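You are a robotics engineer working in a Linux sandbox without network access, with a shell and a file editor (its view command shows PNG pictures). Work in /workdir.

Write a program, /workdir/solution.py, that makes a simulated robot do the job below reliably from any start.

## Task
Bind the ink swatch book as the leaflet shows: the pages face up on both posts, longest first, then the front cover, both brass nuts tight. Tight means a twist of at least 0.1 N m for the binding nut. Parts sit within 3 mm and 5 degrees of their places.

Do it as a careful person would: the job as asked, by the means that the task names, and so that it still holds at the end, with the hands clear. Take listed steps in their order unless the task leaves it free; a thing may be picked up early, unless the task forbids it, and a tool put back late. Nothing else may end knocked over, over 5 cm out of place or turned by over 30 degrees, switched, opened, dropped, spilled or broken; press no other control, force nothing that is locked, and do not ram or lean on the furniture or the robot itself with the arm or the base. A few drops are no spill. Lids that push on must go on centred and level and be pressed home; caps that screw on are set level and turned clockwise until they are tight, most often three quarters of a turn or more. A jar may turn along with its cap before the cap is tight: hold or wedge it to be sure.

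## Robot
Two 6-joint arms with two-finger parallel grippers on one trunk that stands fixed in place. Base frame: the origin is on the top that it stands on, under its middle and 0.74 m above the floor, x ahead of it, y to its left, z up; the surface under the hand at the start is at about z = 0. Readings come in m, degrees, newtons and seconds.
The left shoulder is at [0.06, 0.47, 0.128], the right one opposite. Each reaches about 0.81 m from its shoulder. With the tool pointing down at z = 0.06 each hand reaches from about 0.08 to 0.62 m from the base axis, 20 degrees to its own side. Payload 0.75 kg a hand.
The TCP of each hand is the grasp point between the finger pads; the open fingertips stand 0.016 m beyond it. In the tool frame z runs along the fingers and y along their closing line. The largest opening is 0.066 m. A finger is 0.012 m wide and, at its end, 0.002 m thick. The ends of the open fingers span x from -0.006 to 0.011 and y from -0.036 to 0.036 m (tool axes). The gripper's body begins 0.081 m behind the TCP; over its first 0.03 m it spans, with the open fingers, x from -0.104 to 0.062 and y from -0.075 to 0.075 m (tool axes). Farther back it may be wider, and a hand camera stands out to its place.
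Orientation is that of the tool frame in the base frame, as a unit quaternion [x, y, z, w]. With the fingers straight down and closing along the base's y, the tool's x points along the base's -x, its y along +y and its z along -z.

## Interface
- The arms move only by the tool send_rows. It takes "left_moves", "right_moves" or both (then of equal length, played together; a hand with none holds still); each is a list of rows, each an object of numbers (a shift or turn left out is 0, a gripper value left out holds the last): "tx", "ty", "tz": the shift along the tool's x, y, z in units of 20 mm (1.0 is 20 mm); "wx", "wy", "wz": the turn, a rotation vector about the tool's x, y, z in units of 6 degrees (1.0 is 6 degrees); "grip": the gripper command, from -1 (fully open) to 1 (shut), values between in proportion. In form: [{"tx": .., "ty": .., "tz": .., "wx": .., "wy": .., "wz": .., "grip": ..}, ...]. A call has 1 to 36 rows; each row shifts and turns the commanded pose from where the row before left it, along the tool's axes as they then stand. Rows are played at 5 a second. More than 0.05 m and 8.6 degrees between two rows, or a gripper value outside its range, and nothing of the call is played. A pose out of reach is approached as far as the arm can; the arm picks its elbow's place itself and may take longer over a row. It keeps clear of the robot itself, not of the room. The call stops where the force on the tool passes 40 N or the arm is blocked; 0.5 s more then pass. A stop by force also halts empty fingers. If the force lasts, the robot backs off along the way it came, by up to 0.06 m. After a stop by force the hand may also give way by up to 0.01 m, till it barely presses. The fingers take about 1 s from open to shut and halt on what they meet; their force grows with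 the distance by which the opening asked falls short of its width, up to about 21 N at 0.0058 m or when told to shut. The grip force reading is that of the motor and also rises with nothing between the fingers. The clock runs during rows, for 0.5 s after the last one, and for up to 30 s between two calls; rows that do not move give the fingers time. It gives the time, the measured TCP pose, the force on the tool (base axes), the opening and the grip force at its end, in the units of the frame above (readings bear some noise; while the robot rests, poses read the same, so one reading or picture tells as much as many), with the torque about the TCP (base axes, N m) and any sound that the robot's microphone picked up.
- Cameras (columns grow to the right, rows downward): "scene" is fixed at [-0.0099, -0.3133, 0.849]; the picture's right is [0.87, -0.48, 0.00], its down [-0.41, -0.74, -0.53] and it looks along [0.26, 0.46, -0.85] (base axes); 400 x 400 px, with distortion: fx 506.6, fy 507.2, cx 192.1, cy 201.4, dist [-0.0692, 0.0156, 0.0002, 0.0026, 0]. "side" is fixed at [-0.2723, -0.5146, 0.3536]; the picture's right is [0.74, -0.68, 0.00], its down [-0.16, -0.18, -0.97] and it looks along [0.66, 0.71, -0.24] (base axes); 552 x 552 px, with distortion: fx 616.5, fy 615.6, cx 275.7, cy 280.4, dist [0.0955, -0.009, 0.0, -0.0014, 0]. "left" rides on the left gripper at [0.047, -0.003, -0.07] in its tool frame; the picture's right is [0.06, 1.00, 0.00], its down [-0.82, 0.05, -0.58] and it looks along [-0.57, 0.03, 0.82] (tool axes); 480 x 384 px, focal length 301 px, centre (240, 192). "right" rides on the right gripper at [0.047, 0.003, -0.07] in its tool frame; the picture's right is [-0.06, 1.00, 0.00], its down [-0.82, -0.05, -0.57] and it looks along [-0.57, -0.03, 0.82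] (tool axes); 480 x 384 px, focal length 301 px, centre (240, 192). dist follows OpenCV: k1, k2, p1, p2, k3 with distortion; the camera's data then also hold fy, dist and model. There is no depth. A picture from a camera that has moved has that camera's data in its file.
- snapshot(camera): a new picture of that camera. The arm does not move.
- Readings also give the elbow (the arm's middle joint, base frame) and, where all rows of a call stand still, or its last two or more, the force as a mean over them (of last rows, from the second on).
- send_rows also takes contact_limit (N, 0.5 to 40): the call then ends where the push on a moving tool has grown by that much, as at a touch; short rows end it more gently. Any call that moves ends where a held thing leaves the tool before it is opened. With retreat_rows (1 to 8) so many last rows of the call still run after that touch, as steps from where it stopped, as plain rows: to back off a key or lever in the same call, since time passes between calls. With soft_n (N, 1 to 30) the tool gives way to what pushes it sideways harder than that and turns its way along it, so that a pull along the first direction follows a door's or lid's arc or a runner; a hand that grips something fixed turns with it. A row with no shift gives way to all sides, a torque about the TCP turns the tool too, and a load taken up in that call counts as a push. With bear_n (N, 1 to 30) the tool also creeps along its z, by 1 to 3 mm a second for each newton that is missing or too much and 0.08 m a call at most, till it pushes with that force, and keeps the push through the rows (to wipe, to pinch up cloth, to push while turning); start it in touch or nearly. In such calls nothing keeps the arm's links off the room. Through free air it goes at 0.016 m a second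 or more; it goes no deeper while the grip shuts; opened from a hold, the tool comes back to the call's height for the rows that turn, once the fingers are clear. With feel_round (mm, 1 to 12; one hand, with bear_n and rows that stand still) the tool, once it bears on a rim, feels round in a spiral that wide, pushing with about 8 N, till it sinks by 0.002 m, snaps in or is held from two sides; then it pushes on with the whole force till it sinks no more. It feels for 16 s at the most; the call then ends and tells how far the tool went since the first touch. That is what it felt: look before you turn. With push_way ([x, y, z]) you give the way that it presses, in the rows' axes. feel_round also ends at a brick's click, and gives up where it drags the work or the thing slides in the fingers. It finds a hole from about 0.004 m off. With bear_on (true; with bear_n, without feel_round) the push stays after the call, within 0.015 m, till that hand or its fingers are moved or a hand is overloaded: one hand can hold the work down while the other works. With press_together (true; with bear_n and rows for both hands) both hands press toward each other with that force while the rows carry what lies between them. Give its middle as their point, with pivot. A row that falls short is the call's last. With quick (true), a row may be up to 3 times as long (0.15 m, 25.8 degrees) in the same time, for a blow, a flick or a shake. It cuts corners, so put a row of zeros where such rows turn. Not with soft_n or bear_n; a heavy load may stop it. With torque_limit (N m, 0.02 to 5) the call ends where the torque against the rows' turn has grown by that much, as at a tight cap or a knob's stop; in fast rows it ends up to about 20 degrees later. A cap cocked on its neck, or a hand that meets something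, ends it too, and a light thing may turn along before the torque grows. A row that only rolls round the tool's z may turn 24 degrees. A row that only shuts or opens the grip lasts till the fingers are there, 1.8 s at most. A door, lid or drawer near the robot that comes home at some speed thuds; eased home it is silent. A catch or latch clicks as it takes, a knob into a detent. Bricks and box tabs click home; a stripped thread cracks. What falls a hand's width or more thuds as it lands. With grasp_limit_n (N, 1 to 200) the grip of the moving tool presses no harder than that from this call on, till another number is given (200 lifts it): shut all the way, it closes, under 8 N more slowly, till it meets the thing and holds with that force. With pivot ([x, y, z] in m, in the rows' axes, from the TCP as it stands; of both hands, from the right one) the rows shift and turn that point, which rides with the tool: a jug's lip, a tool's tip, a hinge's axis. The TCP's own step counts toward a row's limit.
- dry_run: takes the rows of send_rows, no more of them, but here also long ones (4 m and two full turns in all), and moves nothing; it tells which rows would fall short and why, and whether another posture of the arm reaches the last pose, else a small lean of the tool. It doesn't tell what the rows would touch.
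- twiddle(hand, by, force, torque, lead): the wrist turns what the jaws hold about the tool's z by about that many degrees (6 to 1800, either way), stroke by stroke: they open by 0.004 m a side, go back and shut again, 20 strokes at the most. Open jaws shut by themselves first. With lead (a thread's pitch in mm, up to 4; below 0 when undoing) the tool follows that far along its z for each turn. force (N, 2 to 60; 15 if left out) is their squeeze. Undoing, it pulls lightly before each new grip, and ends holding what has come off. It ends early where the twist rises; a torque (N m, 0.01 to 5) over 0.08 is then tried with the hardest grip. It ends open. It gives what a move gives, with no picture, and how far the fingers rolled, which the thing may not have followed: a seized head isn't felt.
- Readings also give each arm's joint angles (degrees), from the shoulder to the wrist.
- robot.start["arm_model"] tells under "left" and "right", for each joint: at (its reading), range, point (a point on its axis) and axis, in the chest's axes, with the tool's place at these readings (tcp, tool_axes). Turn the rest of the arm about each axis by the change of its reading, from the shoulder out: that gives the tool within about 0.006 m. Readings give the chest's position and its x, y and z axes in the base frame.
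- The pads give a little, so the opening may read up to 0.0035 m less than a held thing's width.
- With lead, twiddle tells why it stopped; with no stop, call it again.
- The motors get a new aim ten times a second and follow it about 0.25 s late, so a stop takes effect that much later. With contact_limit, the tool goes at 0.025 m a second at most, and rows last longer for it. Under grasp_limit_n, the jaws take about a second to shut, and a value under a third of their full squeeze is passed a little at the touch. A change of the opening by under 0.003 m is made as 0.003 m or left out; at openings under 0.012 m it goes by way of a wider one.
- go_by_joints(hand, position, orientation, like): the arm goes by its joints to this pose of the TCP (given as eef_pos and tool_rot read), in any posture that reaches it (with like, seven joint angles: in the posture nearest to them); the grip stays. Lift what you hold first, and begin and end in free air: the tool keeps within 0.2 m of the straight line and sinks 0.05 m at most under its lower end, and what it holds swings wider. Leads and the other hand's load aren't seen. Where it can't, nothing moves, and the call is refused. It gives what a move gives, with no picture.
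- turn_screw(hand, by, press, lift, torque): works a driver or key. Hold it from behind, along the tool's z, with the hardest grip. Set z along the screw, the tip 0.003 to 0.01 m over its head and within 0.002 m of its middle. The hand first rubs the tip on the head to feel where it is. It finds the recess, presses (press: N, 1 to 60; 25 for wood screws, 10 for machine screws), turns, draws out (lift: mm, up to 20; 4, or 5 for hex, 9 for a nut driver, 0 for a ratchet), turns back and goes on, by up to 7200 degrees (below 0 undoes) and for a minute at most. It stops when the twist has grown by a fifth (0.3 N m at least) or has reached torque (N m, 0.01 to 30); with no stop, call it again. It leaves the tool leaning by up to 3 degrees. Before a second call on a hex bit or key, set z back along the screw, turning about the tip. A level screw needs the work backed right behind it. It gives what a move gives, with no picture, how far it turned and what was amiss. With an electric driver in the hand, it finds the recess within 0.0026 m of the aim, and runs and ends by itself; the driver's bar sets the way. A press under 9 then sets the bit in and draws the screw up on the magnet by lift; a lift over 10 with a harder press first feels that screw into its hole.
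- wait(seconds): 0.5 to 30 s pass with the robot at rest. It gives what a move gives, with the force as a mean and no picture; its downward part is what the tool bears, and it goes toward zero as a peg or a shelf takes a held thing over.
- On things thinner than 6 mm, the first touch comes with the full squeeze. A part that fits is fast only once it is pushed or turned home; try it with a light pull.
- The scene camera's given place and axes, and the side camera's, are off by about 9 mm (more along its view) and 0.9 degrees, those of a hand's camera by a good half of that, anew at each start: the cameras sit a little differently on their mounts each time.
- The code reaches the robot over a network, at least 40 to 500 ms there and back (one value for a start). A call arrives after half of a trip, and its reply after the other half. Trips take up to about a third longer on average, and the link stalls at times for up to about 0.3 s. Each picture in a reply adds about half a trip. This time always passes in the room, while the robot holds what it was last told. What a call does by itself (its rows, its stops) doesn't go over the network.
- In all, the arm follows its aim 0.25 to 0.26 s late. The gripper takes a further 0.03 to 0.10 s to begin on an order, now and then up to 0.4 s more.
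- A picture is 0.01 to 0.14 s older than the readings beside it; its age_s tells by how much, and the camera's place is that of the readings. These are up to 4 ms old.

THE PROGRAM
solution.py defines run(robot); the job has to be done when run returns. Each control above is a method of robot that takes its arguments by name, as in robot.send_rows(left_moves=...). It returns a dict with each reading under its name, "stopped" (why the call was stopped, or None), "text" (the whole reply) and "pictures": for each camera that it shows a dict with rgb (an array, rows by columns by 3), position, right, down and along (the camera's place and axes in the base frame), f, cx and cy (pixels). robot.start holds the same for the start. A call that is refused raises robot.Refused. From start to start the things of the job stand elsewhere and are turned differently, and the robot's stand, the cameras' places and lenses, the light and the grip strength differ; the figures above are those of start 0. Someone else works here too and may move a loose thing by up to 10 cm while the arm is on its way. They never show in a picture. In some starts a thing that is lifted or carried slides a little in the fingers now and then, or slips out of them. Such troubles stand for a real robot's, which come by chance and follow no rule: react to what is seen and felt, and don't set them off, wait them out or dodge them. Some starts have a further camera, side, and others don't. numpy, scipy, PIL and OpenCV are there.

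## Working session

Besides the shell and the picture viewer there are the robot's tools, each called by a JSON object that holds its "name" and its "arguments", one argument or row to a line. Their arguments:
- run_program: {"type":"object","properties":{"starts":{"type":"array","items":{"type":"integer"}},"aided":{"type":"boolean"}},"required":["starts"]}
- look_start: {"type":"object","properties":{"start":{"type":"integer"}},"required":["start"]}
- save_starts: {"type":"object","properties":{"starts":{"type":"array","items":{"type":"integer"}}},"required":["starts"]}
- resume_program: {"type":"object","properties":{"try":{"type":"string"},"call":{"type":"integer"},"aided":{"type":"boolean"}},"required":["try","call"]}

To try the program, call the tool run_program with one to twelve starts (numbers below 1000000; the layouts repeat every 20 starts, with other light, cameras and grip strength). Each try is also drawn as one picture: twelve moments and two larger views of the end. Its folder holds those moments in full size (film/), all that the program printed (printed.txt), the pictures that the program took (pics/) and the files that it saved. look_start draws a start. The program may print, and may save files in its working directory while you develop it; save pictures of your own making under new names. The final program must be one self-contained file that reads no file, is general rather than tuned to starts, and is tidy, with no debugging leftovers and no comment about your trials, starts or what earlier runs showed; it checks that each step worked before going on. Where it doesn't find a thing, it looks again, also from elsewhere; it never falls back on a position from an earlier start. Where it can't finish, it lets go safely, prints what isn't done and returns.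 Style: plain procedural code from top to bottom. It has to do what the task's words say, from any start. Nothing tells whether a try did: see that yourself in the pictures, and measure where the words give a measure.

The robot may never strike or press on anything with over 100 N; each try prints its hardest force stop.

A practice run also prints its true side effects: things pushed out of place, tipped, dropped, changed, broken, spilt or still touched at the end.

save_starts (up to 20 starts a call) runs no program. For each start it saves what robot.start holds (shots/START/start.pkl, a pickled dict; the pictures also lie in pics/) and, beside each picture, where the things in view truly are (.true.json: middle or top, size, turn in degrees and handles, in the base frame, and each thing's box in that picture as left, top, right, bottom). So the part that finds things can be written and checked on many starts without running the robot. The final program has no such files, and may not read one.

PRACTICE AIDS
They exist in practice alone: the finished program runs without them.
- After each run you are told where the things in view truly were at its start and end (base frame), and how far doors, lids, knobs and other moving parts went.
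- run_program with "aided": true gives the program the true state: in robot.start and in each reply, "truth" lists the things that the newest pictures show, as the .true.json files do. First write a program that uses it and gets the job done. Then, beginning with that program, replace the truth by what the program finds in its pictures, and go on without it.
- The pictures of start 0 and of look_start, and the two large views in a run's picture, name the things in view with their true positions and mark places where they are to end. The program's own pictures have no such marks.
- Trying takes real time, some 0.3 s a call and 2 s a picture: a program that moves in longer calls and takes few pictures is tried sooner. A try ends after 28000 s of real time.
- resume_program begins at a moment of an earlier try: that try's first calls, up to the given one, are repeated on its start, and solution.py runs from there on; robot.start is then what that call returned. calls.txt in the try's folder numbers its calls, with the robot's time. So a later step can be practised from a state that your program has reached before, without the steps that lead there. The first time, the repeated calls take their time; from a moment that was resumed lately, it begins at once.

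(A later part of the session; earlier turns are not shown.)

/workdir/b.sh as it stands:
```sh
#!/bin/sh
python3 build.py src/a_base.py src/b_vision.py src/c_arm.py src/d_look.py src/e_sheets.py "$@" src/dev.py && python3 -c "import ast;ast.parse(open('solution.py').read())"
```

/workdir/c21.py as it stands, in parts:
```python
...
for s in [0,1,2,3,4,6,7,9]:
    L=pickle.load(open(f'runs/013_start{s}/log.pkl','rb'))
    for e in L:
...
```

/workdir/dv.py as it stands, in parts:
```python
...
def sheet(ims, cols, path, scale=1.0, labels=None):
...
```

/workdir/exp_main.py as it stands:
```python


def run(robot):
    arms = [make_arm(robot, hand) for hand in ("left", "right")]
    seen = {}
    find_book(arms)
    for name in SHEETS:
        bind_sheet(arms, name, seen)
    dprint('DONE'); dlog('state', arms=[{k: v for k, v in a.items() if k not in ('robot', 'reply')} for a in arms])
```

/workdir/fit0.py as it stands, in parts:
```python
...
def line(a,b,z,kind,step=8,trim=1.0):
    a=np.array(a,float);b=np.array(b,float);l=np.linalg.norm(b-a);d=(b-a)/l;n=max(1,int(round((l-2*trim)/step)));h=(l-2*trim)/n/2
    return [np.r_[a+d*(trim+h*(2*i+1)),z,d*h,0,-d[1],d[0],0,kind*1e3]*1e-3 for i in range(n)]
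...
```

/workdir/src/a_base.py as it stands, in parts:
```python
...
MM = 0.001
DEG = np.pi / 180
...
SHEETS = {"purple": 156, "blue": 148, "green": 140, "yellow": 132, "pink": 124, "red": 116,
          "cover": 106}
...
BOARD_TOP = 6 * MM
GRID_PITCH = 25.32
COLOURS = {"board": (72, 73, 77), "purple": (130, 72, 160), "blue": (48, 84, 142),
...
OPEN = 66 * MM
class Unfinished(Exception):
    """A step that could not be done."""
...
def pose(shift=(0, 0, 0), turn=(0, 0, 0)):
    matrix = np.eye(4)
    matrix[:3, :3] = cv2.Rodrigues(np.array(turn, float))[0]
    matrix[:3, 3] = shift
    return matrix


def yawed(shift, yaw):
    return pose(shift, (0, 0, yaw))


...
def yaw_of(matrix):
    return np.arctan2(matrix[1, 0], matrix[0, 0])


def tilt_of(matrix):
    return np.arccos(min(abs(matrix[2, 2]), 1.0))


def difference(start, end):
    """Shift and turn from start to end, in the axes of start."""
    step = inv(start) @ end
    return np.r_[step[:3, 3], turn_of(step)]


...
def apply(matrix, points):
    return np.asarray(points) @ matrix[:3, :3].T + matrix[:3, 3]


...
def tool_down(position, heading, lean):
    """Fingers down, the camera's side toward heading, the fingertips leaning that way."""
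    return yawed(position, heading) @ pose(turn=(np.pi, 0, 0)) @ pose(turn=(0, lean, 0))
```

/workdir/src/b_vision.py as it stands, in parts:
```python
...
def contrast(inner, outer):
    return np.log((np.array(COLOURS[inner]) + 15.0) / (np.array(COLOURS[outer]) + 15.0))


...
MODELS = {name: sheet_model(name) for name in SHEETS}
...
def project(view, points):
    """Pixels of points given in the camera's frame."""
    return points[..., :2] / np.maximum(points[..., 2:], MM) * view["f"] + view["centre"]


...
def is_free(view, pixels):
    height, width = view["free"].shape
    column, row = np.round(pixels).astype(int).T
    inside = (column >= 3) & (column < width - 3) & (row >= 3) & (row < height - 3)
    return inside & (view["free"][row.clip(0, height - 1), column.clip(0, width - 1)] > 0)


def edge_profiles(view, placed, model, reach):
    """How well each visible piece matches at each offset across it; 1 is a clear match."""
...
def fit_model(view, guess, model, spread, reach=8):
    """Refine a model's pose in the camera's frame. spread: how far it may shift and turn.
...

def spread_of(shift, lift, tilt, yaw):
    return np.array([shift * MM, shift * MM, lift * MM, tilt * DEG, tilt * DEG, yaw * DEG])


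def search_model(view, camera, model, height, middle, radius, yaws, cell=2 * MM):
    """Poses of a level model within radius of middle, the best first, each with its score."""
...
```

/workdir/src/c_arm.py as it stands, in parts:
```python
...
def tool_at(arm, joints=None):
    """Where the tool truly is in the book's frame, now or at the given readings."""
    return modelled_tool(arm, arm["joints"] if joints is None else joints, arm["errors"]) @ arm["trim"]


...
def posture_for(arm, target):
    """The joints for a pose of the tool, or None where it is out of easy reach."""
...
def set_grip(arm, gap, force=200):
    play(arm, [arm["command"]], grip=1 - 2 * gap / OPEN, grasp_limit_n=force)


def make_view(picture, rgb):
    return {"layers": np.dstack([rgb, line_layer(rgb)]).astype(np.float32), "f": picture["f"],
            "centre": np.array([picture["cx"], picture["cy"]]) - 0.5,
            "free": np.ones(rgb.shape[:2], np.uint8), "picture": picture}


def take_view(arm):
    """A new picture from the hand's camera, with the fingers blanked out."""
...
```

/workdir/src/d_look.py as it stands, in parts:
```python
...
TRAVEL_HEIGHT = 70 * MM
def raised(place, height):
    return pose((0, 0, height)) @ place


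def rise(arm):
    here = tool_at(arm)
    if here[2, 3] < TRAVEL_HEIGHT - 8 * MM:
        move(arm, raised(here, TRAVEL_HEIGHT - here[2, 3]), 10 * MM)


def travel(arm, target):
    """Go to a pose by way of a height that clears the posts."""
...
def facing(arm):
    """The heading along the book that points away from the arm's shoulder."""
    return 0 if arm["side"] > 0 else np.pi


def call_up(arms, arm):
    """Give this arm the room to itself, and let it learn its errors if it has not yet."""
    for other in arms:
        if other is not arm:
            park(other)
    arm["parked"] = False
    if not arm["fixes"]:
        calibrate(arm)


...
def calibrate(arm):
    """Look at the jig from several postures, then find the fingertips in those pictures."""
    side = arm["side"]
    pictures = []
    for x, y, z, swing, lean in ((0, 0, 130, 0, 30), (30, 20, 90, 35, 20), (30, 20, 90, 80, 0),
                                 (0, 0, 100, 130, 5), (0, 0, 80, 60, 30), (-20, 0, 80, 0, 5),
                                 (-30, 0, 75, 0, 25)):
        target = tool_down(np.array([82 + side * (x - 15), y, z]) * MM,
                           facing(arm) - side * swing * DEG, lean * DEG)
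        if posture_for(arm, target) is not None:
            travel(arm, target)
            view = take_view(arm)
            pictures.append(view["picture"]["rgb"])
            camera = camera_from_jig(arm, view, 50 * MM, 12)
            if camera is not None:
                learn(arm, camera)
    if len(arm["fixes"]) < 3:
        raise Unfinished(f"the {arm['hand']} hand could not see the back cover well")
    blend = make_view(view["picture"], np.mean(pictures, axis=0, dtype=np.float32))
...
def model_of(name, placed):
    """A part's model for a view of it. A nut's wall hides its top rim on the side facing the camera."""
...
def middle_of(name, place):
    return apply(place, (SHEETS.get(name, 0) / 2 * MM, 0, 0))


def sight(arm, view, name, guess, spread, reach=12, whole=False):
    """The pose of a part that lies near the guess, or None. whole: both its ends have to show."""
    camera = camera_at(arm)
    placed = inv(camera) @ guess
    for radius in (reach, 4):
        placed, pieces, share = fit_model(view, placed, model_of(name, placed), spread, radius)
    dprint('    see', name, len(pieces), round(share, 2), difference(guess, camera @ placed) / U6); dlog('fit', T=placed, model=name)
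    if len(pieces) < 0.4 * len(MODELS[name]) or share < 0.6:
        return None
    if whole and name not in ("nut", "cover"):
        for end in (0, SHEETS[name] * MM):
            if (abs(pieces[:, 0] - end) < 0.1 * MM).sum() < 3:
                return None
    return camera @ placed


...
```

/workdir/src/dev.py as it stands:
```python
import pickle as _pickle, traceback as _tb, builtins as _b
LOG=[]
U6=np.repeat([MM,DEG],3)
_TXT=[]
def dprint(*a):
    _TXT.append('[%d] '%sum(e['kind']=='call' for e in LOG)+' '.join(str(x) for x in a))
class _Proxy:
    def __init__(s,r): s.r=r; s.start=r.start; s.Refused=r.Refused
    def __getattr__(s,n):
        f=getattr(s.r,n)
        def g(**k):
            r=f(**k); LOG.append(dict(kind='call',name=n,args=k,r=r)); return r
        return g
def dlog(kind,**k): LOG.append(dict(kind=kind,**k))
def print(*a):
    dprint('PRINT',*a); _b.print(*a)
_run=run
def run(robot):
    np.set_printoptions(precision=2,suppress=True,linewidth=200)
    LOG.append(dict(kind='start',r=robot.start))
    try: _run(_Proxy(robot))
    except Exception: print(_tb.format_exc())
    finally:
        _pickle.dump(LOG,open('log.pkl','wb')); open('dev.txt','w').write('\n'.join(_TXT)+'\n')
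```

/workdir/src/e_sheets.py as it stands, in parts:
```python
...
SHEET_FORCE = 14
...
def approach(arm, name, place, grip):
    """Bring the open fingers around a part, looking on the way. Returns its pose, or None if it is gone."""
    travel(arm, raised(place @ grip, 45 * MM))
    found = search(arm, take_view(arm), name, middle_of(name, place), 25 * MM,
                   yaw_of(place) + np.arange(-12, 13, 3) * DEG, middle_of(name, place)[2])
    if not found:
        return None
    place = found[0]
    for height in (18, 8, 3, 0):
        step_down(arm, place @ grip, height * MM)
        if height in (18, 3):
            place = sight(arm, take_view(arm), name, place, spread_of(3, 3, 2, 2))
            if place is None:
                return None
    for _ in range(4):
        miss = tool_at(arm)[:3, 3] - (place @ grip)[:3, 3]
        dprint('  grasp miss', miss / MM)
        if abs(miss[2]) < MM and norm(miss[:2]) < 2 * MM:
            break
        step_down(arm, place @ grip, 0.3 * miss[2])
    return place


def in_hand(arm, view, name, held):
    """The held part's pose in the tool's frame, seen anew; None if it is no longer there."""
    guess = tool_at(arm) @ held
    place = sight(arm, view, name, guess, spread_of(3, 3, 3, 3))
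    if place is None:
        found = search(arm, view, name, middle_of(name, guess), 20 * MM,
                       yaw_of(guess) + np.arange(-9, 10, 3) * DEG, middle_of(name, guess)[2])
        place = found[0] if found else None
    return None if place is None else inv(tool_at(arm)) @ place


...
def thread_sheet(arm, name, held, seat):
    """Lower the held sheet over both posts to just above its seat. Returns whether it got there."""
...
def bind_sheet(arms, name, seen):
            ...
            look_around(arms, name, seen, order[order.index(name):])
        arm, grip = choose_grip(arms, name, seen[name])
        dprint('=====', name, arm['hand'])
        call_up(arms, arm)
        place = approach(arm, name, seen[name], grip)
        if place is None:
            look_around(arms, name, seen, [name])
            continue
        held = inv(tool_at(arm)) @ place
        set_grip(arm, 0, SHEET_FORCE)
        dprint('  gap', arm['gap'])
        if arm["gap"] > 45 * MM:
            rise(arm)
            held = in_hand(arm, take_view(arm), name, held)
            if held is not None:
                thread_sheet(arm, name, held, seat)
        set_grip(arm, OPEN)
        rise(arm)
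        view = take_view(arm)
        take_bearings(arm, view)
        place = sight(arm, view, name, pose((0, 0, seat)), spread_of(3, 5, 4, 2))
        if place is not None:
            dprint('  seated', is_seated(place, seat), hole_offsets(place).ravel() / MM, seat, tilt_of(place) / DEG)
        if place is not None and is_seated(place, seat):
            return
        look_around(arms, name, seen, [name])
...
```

View /workdir/v/a.png

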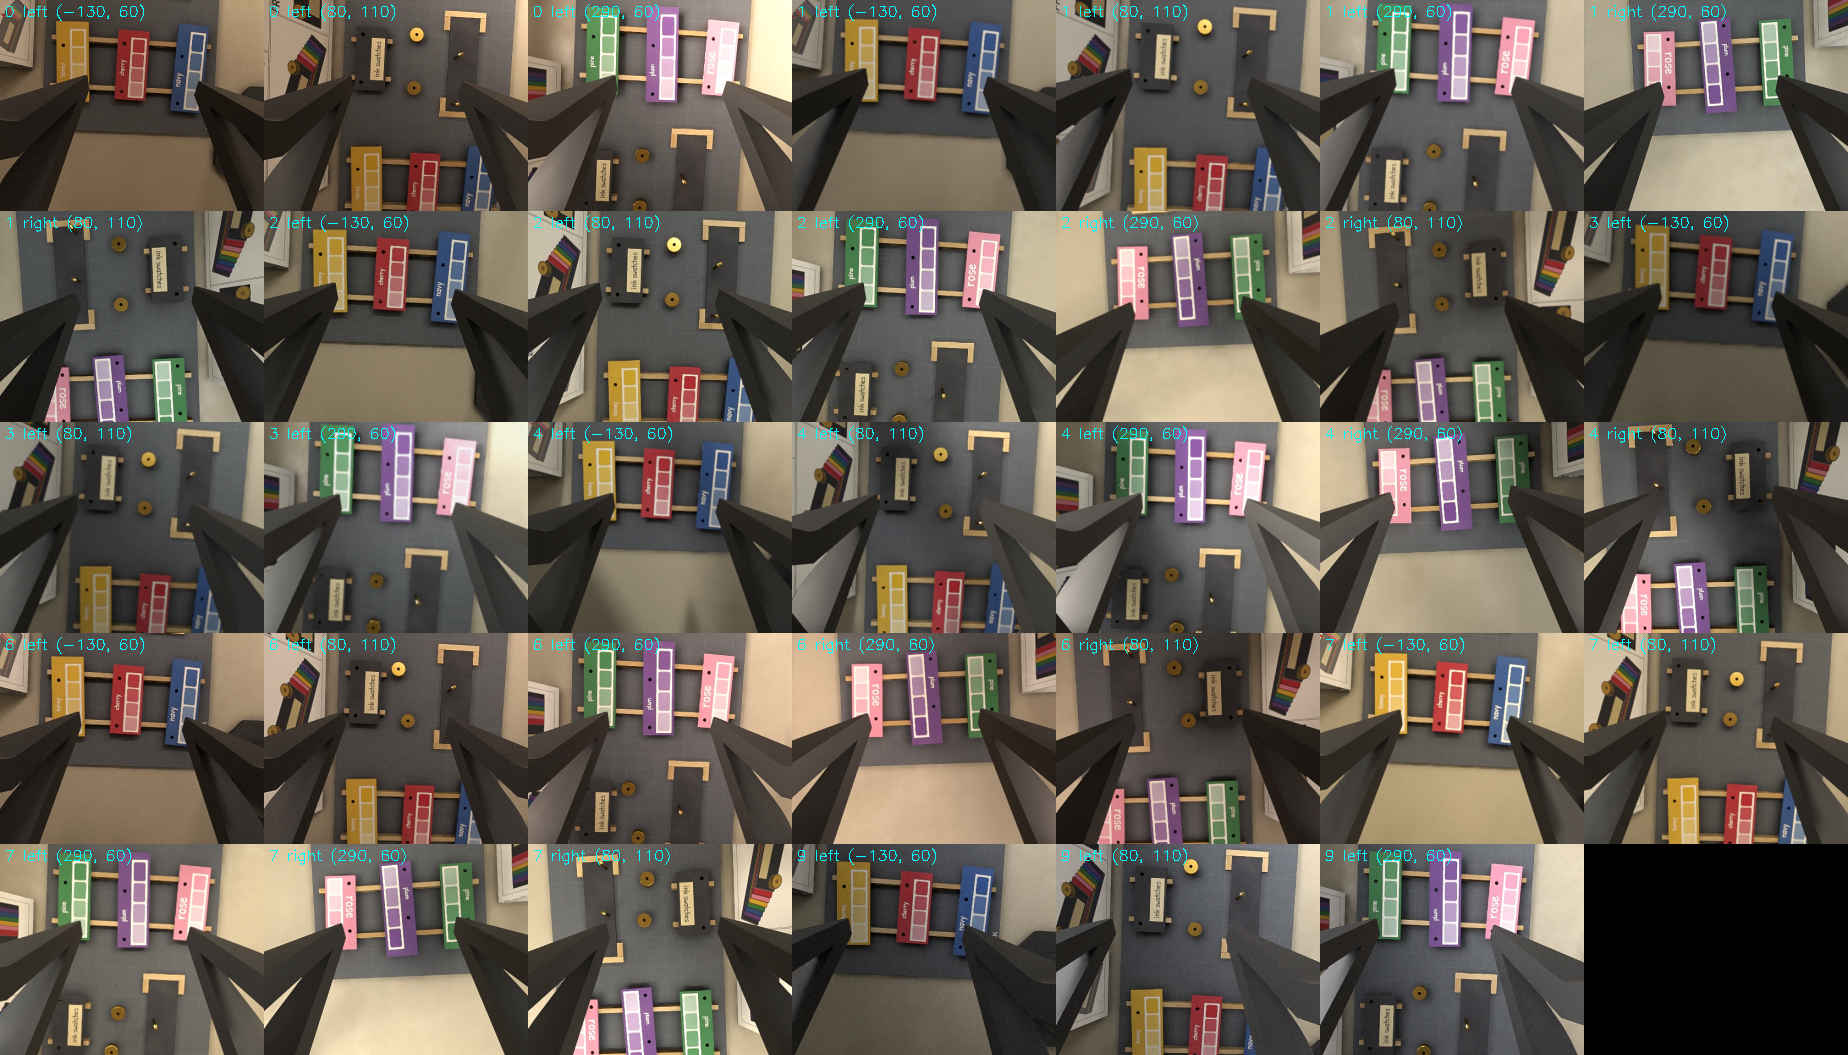

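```bash
cd /workdir && cat > t2.py <<'EOF'
exec(''.join(open(f'src/{n}.py').read() for n in ['a_base','b_vision','c_arm','d_look','e_sheets']))
from dv import *
import time,glob
np.set_printoptions(precision=2,suppress=True,linewidth=190)
U6=np.repeat([MM,DEG],3)
def dprint(*a): pass
def dlog(*a,**k): pass
NOM={'purple':(297,60,2),'blue':(-133,-38,-3),'green':(297,158,1),'yellow':(-133,158,3),'pink':(297,-38,-2),'red':(-133,60,-1),'cover':(82,160,0)}
def nominal(n):
    u,v,y=NOM[n]; return yawed((u*MM,v*MM,12*MM),y*DEG)@pose((-SHEETS[n]/2*MM,0,0))
def lookouts(pat='runs/013_start*'):
    for r in sorted(glob.glob(pat)):
        for e in pickle.load(open(r+'/log.pkl','rb')):
            if e['kind']=='lookout':
                p=e['view']['picture']; v=make_view(p,p['rgb'].astype(np.float32)); v['free']=e['view']['free']
                yield r,e,v
def draw(view,items,s=1):
    im=np.ascontiguousarray(view['layers'][...,:3].astype(np.uint8)); im=cv2.resize(im,None,fx=s,fy=s,interpolation=cv2.INTER_CUBIC)
    for placed,model in items:
        seen,mid,ac,off,m=edge_profiles(view,placed,model,3)
        for k in range(len(seen)):
            ok=m[k].max()>.2 and abs(off[m[k].argmax()])<=.8
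            d=ac[k][::-1]*[-1,1]*2
            cv2.line(im,tuple(np.int32((mid[k]-d+.5)*s)),tuple(np.int32((mid[k]+d+.5)*s)),(0,255,0) if ok else (255,0,0))
    return im
EOF
cat > c22.py <<'EOF'
exec(open('t2.py').read())
def samp(view,placed,xs,ys,q):
    pts=np.array([(x,y,0) for x in xs for y in ys])*MM
    px=project(view,apply(placed,pts)); px=px[is_free(view,px)].round().astype(int)
    if len(px)<5: return np.full(3,np.nan)
    return np.percentile(view['layers'][px[:,1],px[:,0],:3],q,axis=0)
rows={n:[] for n in SHEETS}
for r,e,v in lookouts():
    for n in SHEETS:
        if abs(NOM[n][0]-e['spot'][0])>20: continue
        T=inv(e['camera'])@nominal(n)
        for reach in (14,4): T,pc,sh=fit_model(v,T,MODELS[n],spread_of(5,5,2,3),reach)
        L=SHEETS[n]
        body=samp(v,T,np.arange(4,L-3,4),(7,9,21,23),50)
        white=samp(v,T,np.arange(20,86,2),(-20.5,2.5) if n!='cover' else (-20.5,-1.5),70)
        ch=np.log((white+15)/(body+15))
        rows[n].append(ch)
        print(n,r[-2:],e['hand'][0],len(pc),round(sh,2),body,white,ch,difference(nominal(n),e['camera']@T)/U6) if n in('pink','cover') else None
for n in SHEETS:
    a=np.array(rows[n]); c=a-a.mean(1,keepdims=True)
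    hue=np.degrees(np.arctan2(c@[0,1,-1]/2**.5,c@[2,-1,-1]/6**.5))
    ref=contrast('white' if n!='cover' else 'label',n); rc=ref-ref.mean()
    print(n,'mean',a.mean(1).min().round(2),a.mean(1).max().round(2),'ref',ref.mean().round(2),'chroma',norm(c,axis=1).min().round(2),norm(c,axis=1).max().round(2),'hue',hue.min().round(),hue.max().round(),'ref',np.degrees(np.arctan2(rc@[0,1,-1]/2**.5,rc@[2,-1,-1]/6**.5)).round())
EOF
python3 c22.py
```

```text
cover t0 l 36 1.0 [50. 44. 40.] [207.  175.5 128. ] [1.23 1.17 0.96] [-0.78 -0.68  1.32 -0.44  0.49 -0.04]
pink t0 l 74 0.95 [254.  211.5 218. ] [255. 255. 255.] [0.   0.18 0.15] [-0.75  2.11  4.83 -0.72  1.64 -0.5 ]
cover t1 l 28 0.78 [57. 55. 55.] [222. 203. 162.] [1.19 1.14 0.93] [-1.58 -0.92  9.08  0.07  2.68  0.37]
pink t1 l 65 0.88 [244.5 159.  176. ] [255. 253. 246.] [0.04 0.43 0.31] [-0.43  1.06  3.03 -0.61  0.99 -0.3 ]
pink t1 r 68 0.97 [218.  144.5 160. ] [244. 237. 226.] [0.11 0.46 0.32] [ 0.06 -0.98  1.38 -0.43 -0.52  0.39]
cover t1 r 36 1.0 [52. 52. 52.] [199.  185.5 145. ] [1.16 1.1  0.87] [ 1.07  0.01  1.45 -1.08 -1.03 -0.15]
cover t2 l 35 0.97 [57. 55. 53.] [219. 200. 152.] [1.18 1.12 0.9 ] [-0.01 -0.55  2.32 -0.5   0.76  0.06]
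pink t2 l 74 0.99 [234.  153.5 166. ] [255. 254. 241.] [0.08 0.47 0.35] [-0.24  0.33  1.39 -0.12  0.6  -0.16]
pink t2 r 68 0.89 [241. 155. 163.] [255. 253. 235.] [0.05 0.46 0.34] [ 0.26  0.47  1.89 -0.44 -1.21  0.4 ]
cover t2 r 28 0.78 [47.5 44.  40.5] [178. 157. 113.] [1.13 1.07 0.84] [ 1.29 -0.78  3.86  0.34 -1.61 -0.15]
cover t3 l 28 0.78 [42.  41.5 42. ] [179. 166. 132.] [1.22 1.16 0.95] [-0.71 -1.32  9.03  0.31  2.18  0.47]
pink t3 l 58 0.76 [241.  185.5 203. ] [250. 243. 246.] [0.03 0.25 0.18] [-0.59  1.4   5.23 -0.51  2.12 -0.55]
cover t4 l 28 0.78 [42. 41. 42.] [168.5 155.  119.5] [1.17 1.11 0.86] [-1.14 -1.27  7.06  0.83  1.86  0.3 ]
pink t4 l 61 0.84 [254. 188. 205.] [255. 255. 255.] [0.   0.29 0.2 ] [-0.85  2.39  7.16 -1.23  2.   -0.58]
pink t4 r 61 0.86 [245. 162. 174.] [255.  253.9 241.9] [0.04 0.42 0.31] [ 0.41 -1.49  1.6  -0.61 -1.82  0.57]
cover t4 r 33 0.92 [39.  38.5 38. ] [159. 144. 107.] [1.17 1.09 0.83] [ 1.73 -0.22  2.47 -0.3  -0.35 -0.08]
cover t6 l 35 0.97 [52. 46. 44.] [209.5 178.  135. ] [1.21 1.15 0.93] [-1.49 -0.78  2.17 -0.32  1.01  0.17]
pink t6 l 74 0.97 [255. 165. 174.] [255.  254.4 242. ] [0.   0.4  0.31] [-0.41  0.87  2.27 -0.82  0.71 -0.31]
pink t6 r 66 0.94 [254. 156. 165.] [255.  250.  234.7] [0.   0.44 0.33] [ 0.33 -2.93  0.72 -0.24 -1.08  0.46]
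cover t6 r 33 0.92 [39.  33.5 31. ] [155. 128.  91.] [1.15 1.08 0.83] [ 1.96 -0.87  1.57 -0.99 -1.73 -0.19]
cover t7 l 32 0.89 [60. 55. 50.] [227. 202. 150.] [1.17 1.13 0.93] [-1.14 -0.64  6.73 -0.57  1.95  0.27]
pink t7 l 68 0.92 [249. 159. 165.] [255. 254. 241.] [0.02 0.44 0.35] [-0.29  0.34  3.15 -0.62  0.49 -0.27]
pink t7 r 66 0.96 [252. 163. 172.] [255. 254. 250.] [0.01 0.41 0.35] [ 0.75 -0.53  0.33 -0.25 -0.75  0.28]
cover t7 r 33 0.92 [62. 58. 54.] [232. 206. 152.] [1.17 1.11 0.88] [ 1.39 -0.27  0.85 -0.98 -1.45 -0.08]
cover t9 l 36 1.0 [46.  46.  48.5] [202. 188. 156.] [1.27 1.2  0.99] [-0.39 -0.31  1.22 -0.25  0.36  0.05]
pink t9 l 66 1.0 [252.  171.5 196. ] [255. 254. 255.] [0.01 0.37 0.25] [-0.88  0.95  1.89 -0.28  1.04 -0.24]
purple mean 0.53 0.81 ref 0.61 chroma 0.3 0.35 hue 96.0 121.0 ref 101.0
blue mean 0.81 0.85 ref 0.88 chroma 0.47 0.55 hue 34.0 38.0 ref 31.0
green mean 0.79 1.16 ref 0.89 chroma 0.32 0.36 hue -63.0 -41.0 ref -41.0
yellow mean 0.5 0.54 ref 0.68 chroma 0.7 0.77 hue -131.0 -129.0 ref -131.0
pink mean 0.11 0.3 ref 0.18 chroma 0.13 0.32 hue 157.0 171.0 ref 158.0
red mean 0.86 0.92 ref 1.02 chroma 0.66 0.75 hue 172.0 174.0 ref 172.0
cover mean 1.01 1.15 ref 1.13 chroma 0.18 0.25 hue 47.0 51.0 ref 49.0
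```

```bash
cd /workdir && python3 - <<'EOF'
import json,glob
S={}
for f in glob.glob('shots/*/pics/000_scene.true.json'):
    for t in json.load(open(f))['things']:
        S.setdefault(t['name'],set()).add(tuple(t['size']))
print(S)
import re
p='src/b_vision.py'; s=open(p).read()
s=s.replace('''def spread_of(''','''def colour_at(view, placed, xs, ys, percentile):
    pixels = project(view, apply(placed, np.array([(x, y, 0) for x in xs for y in ys]) * MM))
    column, row = np.round(pixels[is_free(view, pixels)]).astype(int).T
    if len(row) < 8:
        return None
    return np.log(np.percentile(view["layers"][row, column, :3], percentile, axis=0) + 15)


def sheet_name(view, placed):
    """Which sheet lies at this pose, by its colour against that of its light print."""
    body = colour_at(view, placed, range(4, 103, 3), (7, 9, 21, 23), 50)
    light = colour_at(view, placed, range(20, 86, 2), (-20.5, -1.5, 2.5), 80)
    if body is None or light is None:
        return None
    seen = light - body
    misses = {}
    for name in SHEETS:
        known = contrast("label" if name == "cover" else "white", name)
        if np.corrcoef(seen, known)[0, 1] > 0.82:
            misses[name] = norm(seen - known)
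    return min(misses, key=misses.get, default=None)


def spread_of(''')
open(p,'w').write(s)

p='src/d_look.py'; s=open(p).read()
s=s.replace('''        target = tool_down(np.array([82 + side * (x - 15), y, z]) * MM,
                           facing(arm) - side * swing * DEG, lean * DEG)
        if posture_for(arm, target) is not None:
''','''        target = first_in_reach(arm, [tool_down(np.array([82 + side * (x - back), y, z]) * MM,
                                                facing(arm) - side * swing * DEG, lean * DEG)
                                      for back in (15, 40, 65, 90, 115)])
        if target is not None:
''')
s=s.replace('''def call_up(''','''def first_in_reach(arm, targets):
    return next((target for target in targets if posture_for(arm, target) is not None), None)


def call_up(''')
i=s.index('def sight(')
s=s[:i]+'''def sight(arm, view, name, guess, spread, reach=12):
    """The pose of a part that lies near the guess, or None."""
    camera = camera_at(arm)
    placed = inv(camera) @ guess
    for radius in (reach, 4):
        placed, pieces, share = fit_model(view, placed, model_of(name, placed), spread, radius)
    dprint('    see', name, len(pieces), round(share, 2), difference(guess, camera @ placed) / U6); dlog('fit', T=placed, model=name)
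    if len(pieces) < 0.4 * len(MODELS[name]) or share < 0.6:
        return None
    return camera @ placed


def search(arm, view, name, middle, radius, yaws):
    """The poses at which this part shows within radius of middle, the clearest first."""
    camera = camera_at(arm)
    found = []
    for score, guess in search_model(view, camera, MODELS[name], middle[2], middle, radius,
                                     [0.0] if name == "nut" else yaws):
        if score > 0.25 and all(norm(middle_of(name, guess) - middle_of(name, other)) > 20 * MM for other in found):
            dprint('   score', round(score, 2))
            place = sight(arm, view, name, guess, spread_of(5, 5, 2, 4), 8)
            if place is not None and (name == "nut" or sheet_name(view, inv(camera) @ place) == name):
                _, y, z = middle_of(name, place)
                if y < LEAFLET_FOOT and -15 * MM < z < TRAVEL_HEIGHT:
                    found.append(place)
    return found


def look_from_above(arms, spot):
    """A picture of the board around this spot, and the arm that took it; None if none reaches."""
    for arm in sorted(arms, key=lambda arm: arm["parked"]):
        target = first_in_reach(arm, [tool_down(spot + (-back * arm["side"], 0, 0.19), facing(arm), lean * DEG)
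                                      for back, lean in ((0.06, 33), (0.12, 45))])
        if target is not None:
            call_up(arms, arm)
            travel(arm, target)
            return arm, take_view(arm)
    return None, None


def look_around(arms, name, seen, wanted):
    """Look over the board until the part shows; note the other wanted parts on the way."""
    last = middle_of(name, seen.pop(name)) if name in seen else np.array([1.0, 0, 0])
    near = [(290, 60), (80, 90), (-130, 60)]
    far = [(x, y) for x in (-230, -30, 180, 390) for y in (-60, 140)]
    for group in (near, far):
        for spot in sorted((np.array([x, y, 9]) * MM for x, y in group), key=lambda spot: norm(spot - last)):
            arm, view = look_from_above(arms, spot)
            for other in wanted if view else ():
                if other not in seen:
                    for place in search(arm, view, other, spot, 0.17, np.arange(0, 360, 4) * DEG)[:1]:
                        seen[other] = place
                        dprint('FOUND', other, place[:3, 3] / MM, yaw_of(place) / DEG, tilt_of(place) / DEG)
            if name in seen:
                return
    raise Unfinished(f"the {name} was not found")
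'''
open(p,'w').write(s)
p='src/a_base.py'; s=open(p).read()
s=s.replace('GRID_PITCH =','LEAFLET_FOOT = 220 * MM\nGRID_PITCH =')
open(p,'w').write(s)
p='src/e_sheets.py'; s=open(p).read()
s=s.replace("np.arange(-12, 13, 3) * DEG, middle_of(name, place)[2])","np.arange(-12, 13, 3) * DEG)")
s=s.replace("np.arange(-9, 10, 3) * DEG, middle_of(name, guess)[2])","np.arange(-9, 10, 3) * DEG)")
open(p,'w').write(s)
EOF
cat > c23.py <<'EOF'
exec(open('t2.py').read())
for r,e,v in lookouts():
    camera_at=lambda arm:e['camera']
    t=time.time(); out=[]
    for n in list(SHEETS)+['nut']:
        for P in search(None,v,n,np.r_[np.array(e['spot']),9]*MM,0.17,np.arange(0,360,4)*DEG):
            if n=='nut': out.append(f'nut{(P[:3,3]/MM).round()}'); continue
            d=middle_of(n,P)-middle_of(n,nominal(n)); y=(yaw_of(P)-yaw_of(nominal(n)))/DEG
            out.append(f'{n}'+('' if norm(d[:2])<3*MM and abs(y)<2 else f' BAD{(d/MM).round()} {y:.0f}')+f'({d[2]/MM:.0f})')
    print(r[-2:],e['hand'][0],e['spot'],' '.join(out),round(time.time()-t,1))
EOF
python3 c23.py
```

```text
{'purple swatch page': {(0.156, 0.052, 0.003)}, 'blue swatch page': {(0.148, 0.052, 0.003)}, 'green swatch page': {(0.14, 0.052, 0.003)}, 'yellow swatch page': {(0.132, 0.052, 0.003)}, 'pink swatch page': {(0.124, 0.052, 0.003)}, 'red swatch page': {(0.116, 0.052, 0.003)}, 'front cover': {(0.106, 0.052, 0.003)}, 'binding nut': {(0.024, 0.024, 0.012)}, 'back cover': {(0.164, 0.052, 0.035)}, 'grey project board': {(0.66, 0.3, 0.015)}, 'swatch book leaflet': {(0.42, 0.193, 0.265)}}
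t0 l (-130, 60) blue(-0) yellow(2) red(2) 1.7
t0 l (80, 110) cover(1) nut[130.  83.   4.] nut[37. 83.  3.] 1.8
t0 l (290, 60) purple(2) green(2) green BAD[28. -0.  3.] 0(3) pink(3) nut[123.  86.   1.] 1.7
t1 l (-130, 60) blue(1) yellow(4) red(4) 1.6
t1 l (80, 110) cover(6) nut[38. 84.  2.] 1.7
t1 l (290, 60) purple(2) green(3) green BAD[21. -2.  5.] 0(5) pink(2) nut[130.  85.  -3.] 1.7
t1 r (290, 60) purple(2) green(2) green BAD[-30.  -2.   4.] -0(4) pink(2) 1.7
t1 r (80, 110) cover(2) nut[135.  83.   3.] nut[34. 84.  4.] 1.7
t2 l (-130, 60) blue(1) yellow(2) red(3) 1.7
t2 l (80, 110) cover(1) nut[130.  84.   6.] nut[38. 84.  3.] 1.8
t2 l (290, 60) purple(1) green(1) green BAD[28. -1.  3.] 0(3) pink(1) nut[122.  86.  -1.] 1.8
t2 r (290, 60) purple(3) green(3) pink(3) 1.7
t2 r (80, 110) cover(5) nut[34. 84.  3.] nut[127.  84.   4.] 1.7
t3 l (-130, 60) blue(2) yellow(5) red(6) 1.6
t3 l (80, 110) cover(7) nut[39. 84.  4.] 1.7
t3 l (290, 60) purple(2) green(3) green BAD[27. -3.  6.] 0(6) pink(3) nut[113.  84.   1.] 1.7
t4 l (-130, 60) blue(3) yellow(3) red(3) 1.7
t4 l (80, 110) cover(5) nut[129.  84.   8.] nut[32. 70.  2.] 1.8
t4 l (290, 60) purple(3) purple BAD[15.  0.  4.] -0(4) green(3) green BAD[27. -1.  6.] 0(6) pink(5) nut[122.  86.  -3.] 1.7
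t4 r (290, 60) purple(2) green(3) pink(4) 1.7
t4 r (80, 110) cover(3) nut[128.  84.   5.] nut[29. 71.  6.] 1.8
t6 l (-130, 60) blue(-1) yellow BAD[-3. -2.  2.] 0(2) red(2) 1.6
t6 l (80, 110) cover(1) nut[125. 104.   5.] nut[37. 84.  1.] 1.7
t6 l (290, 60) purple(1) green(2) pink(1) nut[120. 106.   1.] 1.7
t6 r (290, 60) purple BAD[-0. -3.  2.] 0(2) green BAD[ 0. -4.  2.] -0(2) pink(2) 1.7
t6 r (80, 110) cover(3) cover BAD[  2. -23.   4.] 180(4) nut[35. 84.  3.] nut[125. 104.   7.] 1.7
t7 l (-130, 60) blue(1) blue BAD[25. -1. -1.] -0(-1) yellow(3) red(4) 1.7
t7 l (80, 110) cover(5) nut[109.  76.   1.] nut[38. 84.  2.] 1.7
t7 l (290, 60) purple(3) green(3) green BAD[27. -2.  6.] 0(6) pink(3) 1.6
t7 r (290, 60) purple(1) green(2) pink(1) 1.7
t7 r (80, 110) cover(2) nut[104.  76.   1.] nut[34. 84.  2.] 1.7
t9 l (-130, 60) blue(1) blue BAD[22.  0.  2.] 0(2) yellow(2) yellow BAD[27.  0.  4.] 0(4) red(3) 1.7
t9 l (80, 110) cover(1) nut[143.  96.   4.] nut[37. 84.  3.] 1.7
t9 l (290, 60) purple(-0) green(0) green BAD[27. -1.  2.] 0(2) pink(1) nut[135.  97.   0.] 1.7
```

```bash
cd /workdir && python3 - <<'EOF'
p='src/d_look.py'; s=open(p).read()
s=s.replace('''    if len(pieces) < 0.4 * len(MODELS[name]) or share < 0.6:
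        return None
''','''    lengthwise = (abs(pieces[:, 6]) > 0.5 * MM).sum()
    if len(pieces) < 0.4 * len(MODELS[name]) or share < 0.6 or lengthwise < 7:
        return None
''').replace("dprint('    see', name, len(pieces), round(share, 2),","dprint('    see', name, len(pieces), (abs(pieces[:, 6]) > 0.5 * MM).sum(), round(share, 2),")
open(p,'w').write(s)
p='src/e_sheets.py'; s=open(p).read()
s=s.replace('''        held = inv(tool_at(arm)) @ place
        set_grip(arm, 0, SHEET_FORCE)
        dprint('  gap', arm['gap'])
        if arm["gap"] > 45 * MM:
            rise(arm)
            held = in_hand(arm, take_view(arm), name, held)
            if held is not None:
                thread_sheet(arm, name, held, seat)
        set_grip(arm, OPEN)
''','''        taken_at = tool_at(arm)
        set_grip(arm, 0, SHEET_FORCE)
        dprint('  gap', arm['gap'])
        if arm["gap"] > 45 * MM:
            rise(arm)
            held = in_hand(arm, take_view(arm), name, inv(taken_at) @ place)
            if (held is None or not thread_sheet(arm, name, held, seat)) and arm["gap"] > 45 * MM:
                dprint('  PUT BACK')
                travel(arm, raised(taken_at, 4 * MM))
        set_grip(arm, OPEN)
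''')
open(p,'w').write(s)
EOF
python3 c23.py | grep -c BAD; ./b.sh exp_main.py
```

```text
2
```

{"name": "run_program", "arguments": {
  "starts": [0,4,5]
}}

```text
start 0: the program ran to its end; ended at 656 s after 545 calls; force stops 0; side effects: none; picture: runs/014_start0/film.png
truly, at the start (base frame, m): purple swatch page middle [0.318, -0.085, 0.017], turned -88.0 degrees; blue swatch page middle [0.22, 0.345, 0.017], turned -93.0 degrees; green swatch page middle [0.416, -0.085, 0.017], turned -89.0 degrees; yellow swatch page middle [0.416, 0.345, 0.017], turned -87.0 degrees; pink swatch page middle [0.22, -0.085, 0.017], turned -92.0 degrees; red swatch page middle [0.318, 0.345, 0.017], turned -91.0 degrees; front cover middle [0.418, 0.13, 0.017], turned -90.0 degrees; binding nut middle [0.343, 0.175, 0.012], turned 90.0 degrees; binding nut middle [0.343, 0.085, 0.012], turned 90.0 degrees; grey project board middle [0.318, 0.13, 0.008], turned -90.0 degrees; back cover middle [0.258, 0.13, 0.023], turned -90.0 degrees; swatch book leaflet middle [0.584, 0.146, 0.133], turned -90.0 degrees
truly, at the end (base frame, m): purple swatch page middle [0.258, 0.134, 0.011], turned -90.0 degrees; blue swatch page middle [0.258, 0.139, 0.014], turned -90.0 degrees; green swatch page middle [0.257, 0.143, 0.017], turned -90.0 degrees; yellow swatch page middle [0.257, 0.146, 0.02], turned -90.0 degrees; pink swatch page middle [0.258, 0.15, 0.023], turned -90.0 degrees; red swatch page middle [0.258, 0.155, 0.026], turned -89.0 degrees; front cover middle [0.258, 0.159, 0.029], turned -90.0 degrees; binding nut middle [0.343, 0.175, 0.012], turned 90.0 degrees; binding nut middle [0.343, 0.085, 0.012], turned 90.0 degrees; back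 cover middle [0.258, 0.13, 0.023], turned -90.0 degrees; grey project board middle [0.318, 0.13, 0.008], turned -90.0 degrees; swatch book leaflet middle [0.584, 0.146, 0.133], turned -90.0 degrees

start 4: the program ran to its end; ended at 202 s after 148 calls; force stops 0; side effects: none; picture: runs/014_start4/film.png
truly, at the start (base frame, m): purple swatch page middle [0.368, -0.135, 0.017], turned -88.0 degrees; blue swatch page middle [0.27, 0.295, 0.017], turned -93.0 degrees; green swatch page middle [0.466, -0.135, 0.017], turned -89.0 degrees; yellow swatch page middle [0.466, 0.295, 0.017], turned -87.0 degrees; pink swatch page middle [0.27, -0.135, 0.017], turned -92.0 degrees; red swatch page middle [0.368, 0.295, 0.017], turned -91.0 degrees; front cover middle [0.468, 0.08, 0.017], turned -90.0 degrees; binding nut middle [0.38, 0.131, 0.012], turned 63.0 degrees; binding nut middle [0.393, 0.035, 0.012], turned 90.0 degrees; back cover middle [0.308, 0.08, 0.023], turned -90.0 degrees; grey project board middle [0.368, 0.08, 0.008], turned -90.0 degrees; swatch book leaflet middle [0.633, 0.079, 0.133], turned -90.0 degrees
truly, at the end (base frame, m): purple swatch page middle [0.383, -0.127, 0.017], turned -91.0 degrees; blue swatch page middle [0.27, 0.295, 0.017], turned -93.0 degrees; green swatch page middle [0.466, -0.135, 0.017], turned -89.0 degrees; yellow swatch page middle [0.466, 0.295, 0.017], turned -87.0 degrees; pink swatch page middle [0.27, -0.135, 0.017], turned -92.0 degrees; red swatch page middle [0.368, 0.295, 0.017], turned -91.0 degrees; front cover middle [0.468, 0.08, 0.017], turned -90.0 degrees; binding nut middle [0.38, 0.131, 0.012], turned 63.0 degrees; binding nut middle [0.393, 0.035, 0.012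], turned 90.0 degrees; grey project board middle [0.368, 0.08, 0.008], turned -90.0 degrees; back cover middle [0.308, 0.08, 0.023], turned -90.0 degrees; swatch book leaflet middle [0.633, 0.079, 0.133], turned -90.0 degrees
Traceback (most recent call last):
  File "solution.py", line 949, in run
    try: _run(_Proxy(robot))
         ~~~~^^^^^^^^^^^^^^^
  File "solution.py", line 927, in run
    bind_sheet(arms, name, seen)
    ~~~~~~~~~~^^^^^^^^^^^^^^^^^^
  File "solution.py", line 919, in bind_sheet
    raise Unfinished(f"the {name} sheet could not be put on the posts")
<run_path>.Unfinished: the purple sheet could not be put on the posts

start 5: the program ran to its end; ended at 213 s after 148 calls; force stops 0; side effects: none; picture: runs/014_start5/film.png
truly, at the start (base frame, m): purple swatch page middle [0.318, -0.185, 0.017], turned -88.0 degrees; blue swatch page middle [0.22, 0.245, 0.017], turned -93.0 degrees; green swatch page middle [0.416, -0.185, 0.017], turned -89.0 degrees; yellow swatch page middle [0.416, 0.245, 0.017], turned -87.0 degrees; pink swatch page middle [0.22, -0.185, 0.017], turned -92.0 degrees; red swatch page middle [0.318, 0.245, 0.017], turned -91.0 degrees; front cover middle [0.418, 0.03, 0.017], turned -90.0 degrees; binding nut middle [0.343, 0.075, 0.012], turned 90.0 degrees; binding nut middle [0.356, 0.01, 0.012], turned 154.0 degrees; grey project board middle [0.318, 0.03, 0.008], turned -90.0 degrees; back cover middle [0.258, 0.03, 0.023], turned -90.0 degrees; swatch book leaflet middle [0.586, 0.03, 0.133], turned -90.0 degrees
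truly, at the end (base frame, m): purple swatch page middle [0.334, -0.179, 0.017], turned -90.0 degrees; blue swatch page middle [0.22, 0.245, 0.017], turned -93.0 degrees; green swatch page middle [0.416, -0.185, 0.017], turned -89.0 degrees; yellow swatch page middle [0.416, 0.245, 0.017], turned -87.0 degrees; pink swatch page middle [0.22, -0.185, 0.017], turned -92.0 degrees; red swatch page middle [0.318, 0.245, 0.017], turned -91.0 degrees; front cover middle [0.418, 0.03, 0.017], turned -90.0 degrees; binding nut middle [0.343, 0.075, 0.012], turned 90.0 degrees; binding nut middle [0.356, 0.01, 0.012], turned 154.0 degrees; grey project board middle [0.318, 0.03, 0.008], turned -90.0 degrees; back cover middle [0.258, 0.03, 0.023], turned -90.0 degrees; swatch book leaflet middle [0.586, 0.03, 0.133], turned -90.0 degrees
Traceback (most recent call last):
  File "solution.py", line 949, in run
    try: _run(_Proxy(robot))
         ~~~~^^^^^^^^^^^^^^^
  File "solution.py", line 927, in run
    bind_sheet(arms, name, seen)
    ~~~~~~~~~~^^^^^^^^^^^^^^^^^^
  File "solution.py", line 919, in bind_sheet
    raise Unfinished(f"the {name} sheet could not be put on the posts")
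<run_path>.Unfinished: the purple sheet could not be put on the posts
```

```bash
cd /workdir && sed -n '/=====/,$p' runs/014_start4/dev.txt | grep -v "score" | head -50; echo; sed -n '/=====/,$p' runs/014_start5/dev.txt | grep -v "score" | head -36
cat > film.py <<'EOF'
# usage: film.py run first last [cols scale]  -> snapshots with fits
exec(open('t2.py').read())
import sys
r,a,b=sys.argv[1],int(sys.argv[2]),int(sys.argv[3]); cols=int(sys.argv[4]) if len(sys.argv)>4 else 4; sc=float(sys.argv[5]) if len(sys.argv)>5 else 1
L=pickle.load(open(f'runs/{r}/log.pkl','rb')); k=0; out=[]
for e in L:
    if e['kind']=='call':
        k+=1
        if e['name']=='snapshot' and a<=k<=b:
            p=list(e['r']['pictures'].values())[0]; out.append([k,make_view(p,p['rgb'].astype(np.float32)),{}])
    if e['kind']=='fit' and out and out[-1][0]==k and e['model']!='board':
        out[-1][2].setdefault(e['model'],(e['T'],model_of(e['model'],e['T'])))
sheet([draw(v,list(it.values()) if len(sys.argv)<7 else []) for k,v,it in out],cols,'v/a.png',sc,[k for k,_,_ in out])
EOF
```

```text
[19] ===== purple right
[22] right jig 57 1.0 125 0.85 [ 1.39  6.91 -1.75  0.59 -3.23  1.99]
[24] right jig 24 1.0 93 0.82 [ 2.44  0.12 -0.3  -0.14  0.35  0.05]
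[26] right jig 22 1.0 79 0.65 [ 0.51  0.08 -0.17 -0.01  0.28  0.23]
[28] right jig 36 1.0 128 0.61 [ 1.21 -0.75 -0.15 -0.15 -0.06  0.06]
[30] right jig 40 1.0 83 0.9 [-0.39 -0.39  0.13 -0.05  0.13 -0.07]
[32] right jig 31 1.0 82 0.52 [ 0.14 -0.42 -0.35 -0.01 -0.07  0.04]
[34] right jig 31 1.0 75 0.81 [-0.58 -0.16 -0.11 -0.01  0.21  0.01]
[34] fingers 1.0 [-0.34 -0.96  1.33] [-0.05  0.13  0.19]
[34] ERR off [-0.   -0.33 -0.17  2.25  0.42  1.54] seat [ 0.02 -0.05  0.04] [-0.21 -0.1   0.01] sag [-0.13  0.07  0.05 -0.24]
[37]     see purple 74 14 0.97 [-0.54 -0.26 -2.6  -0.11  0.05  0.06]
[39]     see purple 64 12 0.91 [-0.29 -0.07 -0.57 -0.02 -0.13 -0.03]
[42]     see purple 58 11 0.87 [ 0.26 -0.23  0.22  0.05  0.13  0.11]
[43]   grasp miss [-0.22 -0.56 -0.03]
[44]   gap 0.0515
[46]     see purple 33 3 0.6 [-0.64 -0.54  1.41 -0.29 -0.06  0.  ]
[46]     see purple 34 1 0.58 [-1.76  0.4   1.08 -0.84 -0.33  0.02]
[46]     see purple 30 1 0.57 [ 1.65 -0.25  1.09 -0.81 -0.27  0.01]
[46]     see purple 31 0 0.57 [ 0.   -0.85  1.23 -0.84 -0.29  0.02]
[46]     see purple 33 0 0.6 [ 0.    0.74  1.16 -0.83 -0.31  0.01]
[46]   PUT BACK
[51]     grid 31 0.46 [0.89 0.97 0.37 0.12 0.12 0.12]
[51]     see purple 0 0 0.0 [ 0.  0. -0.  0.  0.  0.]
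[53]     see purple 99 27 0.93 [ 1.44 -2.22  3.79 -0.72 -0.48  1.65]
[53]     see purple 64 15 0.85 [ 2.95 -0.89  3.96  0.15 -0.7   0.72]
[53] FOUND purple [216.72  58.92  12.79] 1.6483971735942062 0.8661035305587977
[53] ===== purple right
[56]     see purple 73 15 0.99 [ 0.9  -0.65 -0.68 -0.34  0.22 -0.11]
[56]     see purple 58 1 0.59 [-0.05  0.09 -0.95 -0.53  0.08 -0.09]
[58]     see purple 66 14 0.96 [-0.08 -0.53 -0.51  0.14 -0.25  0.18]
[61]     see purple 58 12 0.88 [ 0.31  0.18  0.54  0.05  0.25 -0.02]
[62]   grasp miss [ 0.67  0.27 -0.99]
[63]   gap 0.0515
[65]     see purple 34 3 0.62 [-0.55  0.72  0.53  0.06 -0.02 -0.28]
[65]     see purple 31 0 0.55 [ 0.02 -0.03  0.4  -0.61 -0.11 -0.27]
[65]     see purple 31 0 0.58 [ 0.01  0.24  0.42 -0.61 -0.11 -0.27]
[65]     see purple 36 1 0.59 [-1.75 -0.37  0.38 -0.57 -0.11 -0.27]
[65]     see purple 34 4 0.65 [-1.71  1.    0.53 -0.48 -0.01 -0.27]
[65]   PUT BACK
[70]     grid 31 0.45 [-0.16 -0.2   0.13  0.13 -0.04 -0.09]
[70]     see purple 0 0 0.0 [ 0. -0.  0. -0. -0. -0.]
[72]     see purple 101 26 0.95 [ 1.78 -1.74  3.97 -0.32 -0.39  0.99]
[72] FOUND purple [215.06  63.39  12.97] 0.9942771590954277 0.5073900484936436
[72] ===== purple right
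[75]     see purple 74 14 0.97 [ 0.69 -0.75 -0.72 -0.41  0.16 -0.07]
[75]     see purple 58 0 0.62 [ 0.   -0.4  -0.86 -0.71  0.07 -0.05]
[77]     see purple 64 12 0.93 [-0.1   0.03 -0.42  0.15 -0.1   0.08]
[80]     see purple 60 12 0.9 [ 0.06 -0.26  0.01  0.03 -0.11 -0.01]
[81]   grasp miss [ 0.58  0.56 -0.54]
[82]   gap 0.0515

[19] ===== purple right
[22] right jig 43 1.0 113 0.76 [2.99 5.84 0.5  0.13 1.31 1.7 ]
[24] right jig 35 1.0 101 0.83 [ 4.41 -4.53 -1.17 -0.82  0.26  0.42]
[26] right jig 29 1.0 86 0.67 [ 1.23  0.52 -0.68 -0.04 -0.06  0.22]
[28] right jig 24 0.96 108 0.63 [ 0.54  1.    0.3   0.19 -0.17 -0.01]
[30] right jig 42 1.0 88 0.9 [ 0.1  -0.3  -0.23 -0.11 -0.06  0.09]
[32] right jig 31 1.0 77 0.5 [ 0.15 -0.2  -0.38 -0.13 -0.11 -0.12]
[34] right jig 31 1.0 71 0.77 [-0.72  0.28  0.    0.12  0.2   0.1 ]
[34] fingers 1.0 [-0.67 -0.59  0.39] [-0.05  0.44 -0.36]
[34] ERR off [ 0.   -0.16  0.13 -2.23 -1.39  1.68] seat [ 0.02 -0.01  0.01] [-0.14 -0.09  0.01] sag [ 0.01 -0.28  0.09  0.25]
[37]     see purple 67 11 0.89 [ 0.95 -0.77 -1.43 -0.85  0.2   0.22]
[37]     see purple 59 0 0.63 [-0.   -0.02 -1.65 -1.23  0.13  0.24]
[39]     see purple 61 11 0.9 [ 0.06  0.09 -0.53  0.34 -0.17  0.02]
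[42]     see purple 58 12 0.91 [ 0.33  0.   -0.03  0.14  0.06  0.01]
[43]   grasp miss [-0.07  0.36 -0.08]
[44]   gap 0.0517
[46]     see purple 27 3 0.49 [-0.65  0.6   0.1  -0.43 -0.51 -0.1 ]
[46]     see purple 26 0 0.45 [ 0.01  0.22  0.59 -0.79 -0.15 -0.11]
[46]     see purple 26 0 0.46 [ 0.01 -0.11  0.57 -0.77 -0.16 -0.11]
[46]     see purple 28 1 0.47 [-1.57 -0.43  0.55 -0.85 -0.14 -0.11]
[46]   PUT BACK
[51]     grid 30 0.43 [ 1.   -0.55  0.43 -0.02  0.12 -0.04]
[51]     see purple 0 0 0.0 [ 0.  0.  0. -0. -0. -0.]
[53]     see purple 96 24 0.91 [ 1.92 -1.4   3.4  -0.87 -0.88  1.32]
[53] FOUND purple [219.2   61.74  12.4 ] 1.323013832709365 1.2380842756956132
[53] ===== purple right
[56]     see purple 65 11 0.9 [-1.   -1.18 -1.08 -0.68  0.08  0.  ]
[56]     see purple 57 1 0.6 [ 1.99 -0.62 -1.25 -1.12 -0.01  0.01]
[58]     see purple 62 11 0.91 [ 0.11  0.01 -0.14  0.12  0.04 -0.05]
[61]     see purple 58 12 0.89 [ 0.1  -0.01  0.26  0.16  0.14  0.07]
[62]   grasp miss [0.64 0.96 0.5 ]
[63]   gap 0.0517
[65]     see purple 29 3 0.53 [-1.08  0.99  0.86 -0.05 -0.51  0.08]
[65]     see purple 29 1 0.48 [-1.9  -0.02  1.49 -0.86  0.05  0.05]
[65]   PUT BACK
[70]     grid 32 0.48 [ 0.96 -0.18  0.65  0.06  0.09 -0.07]
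```

```bash
cd /workdir && python3 film.py 014_start4 36 52 3 1.2
```

```text
(no output)
```

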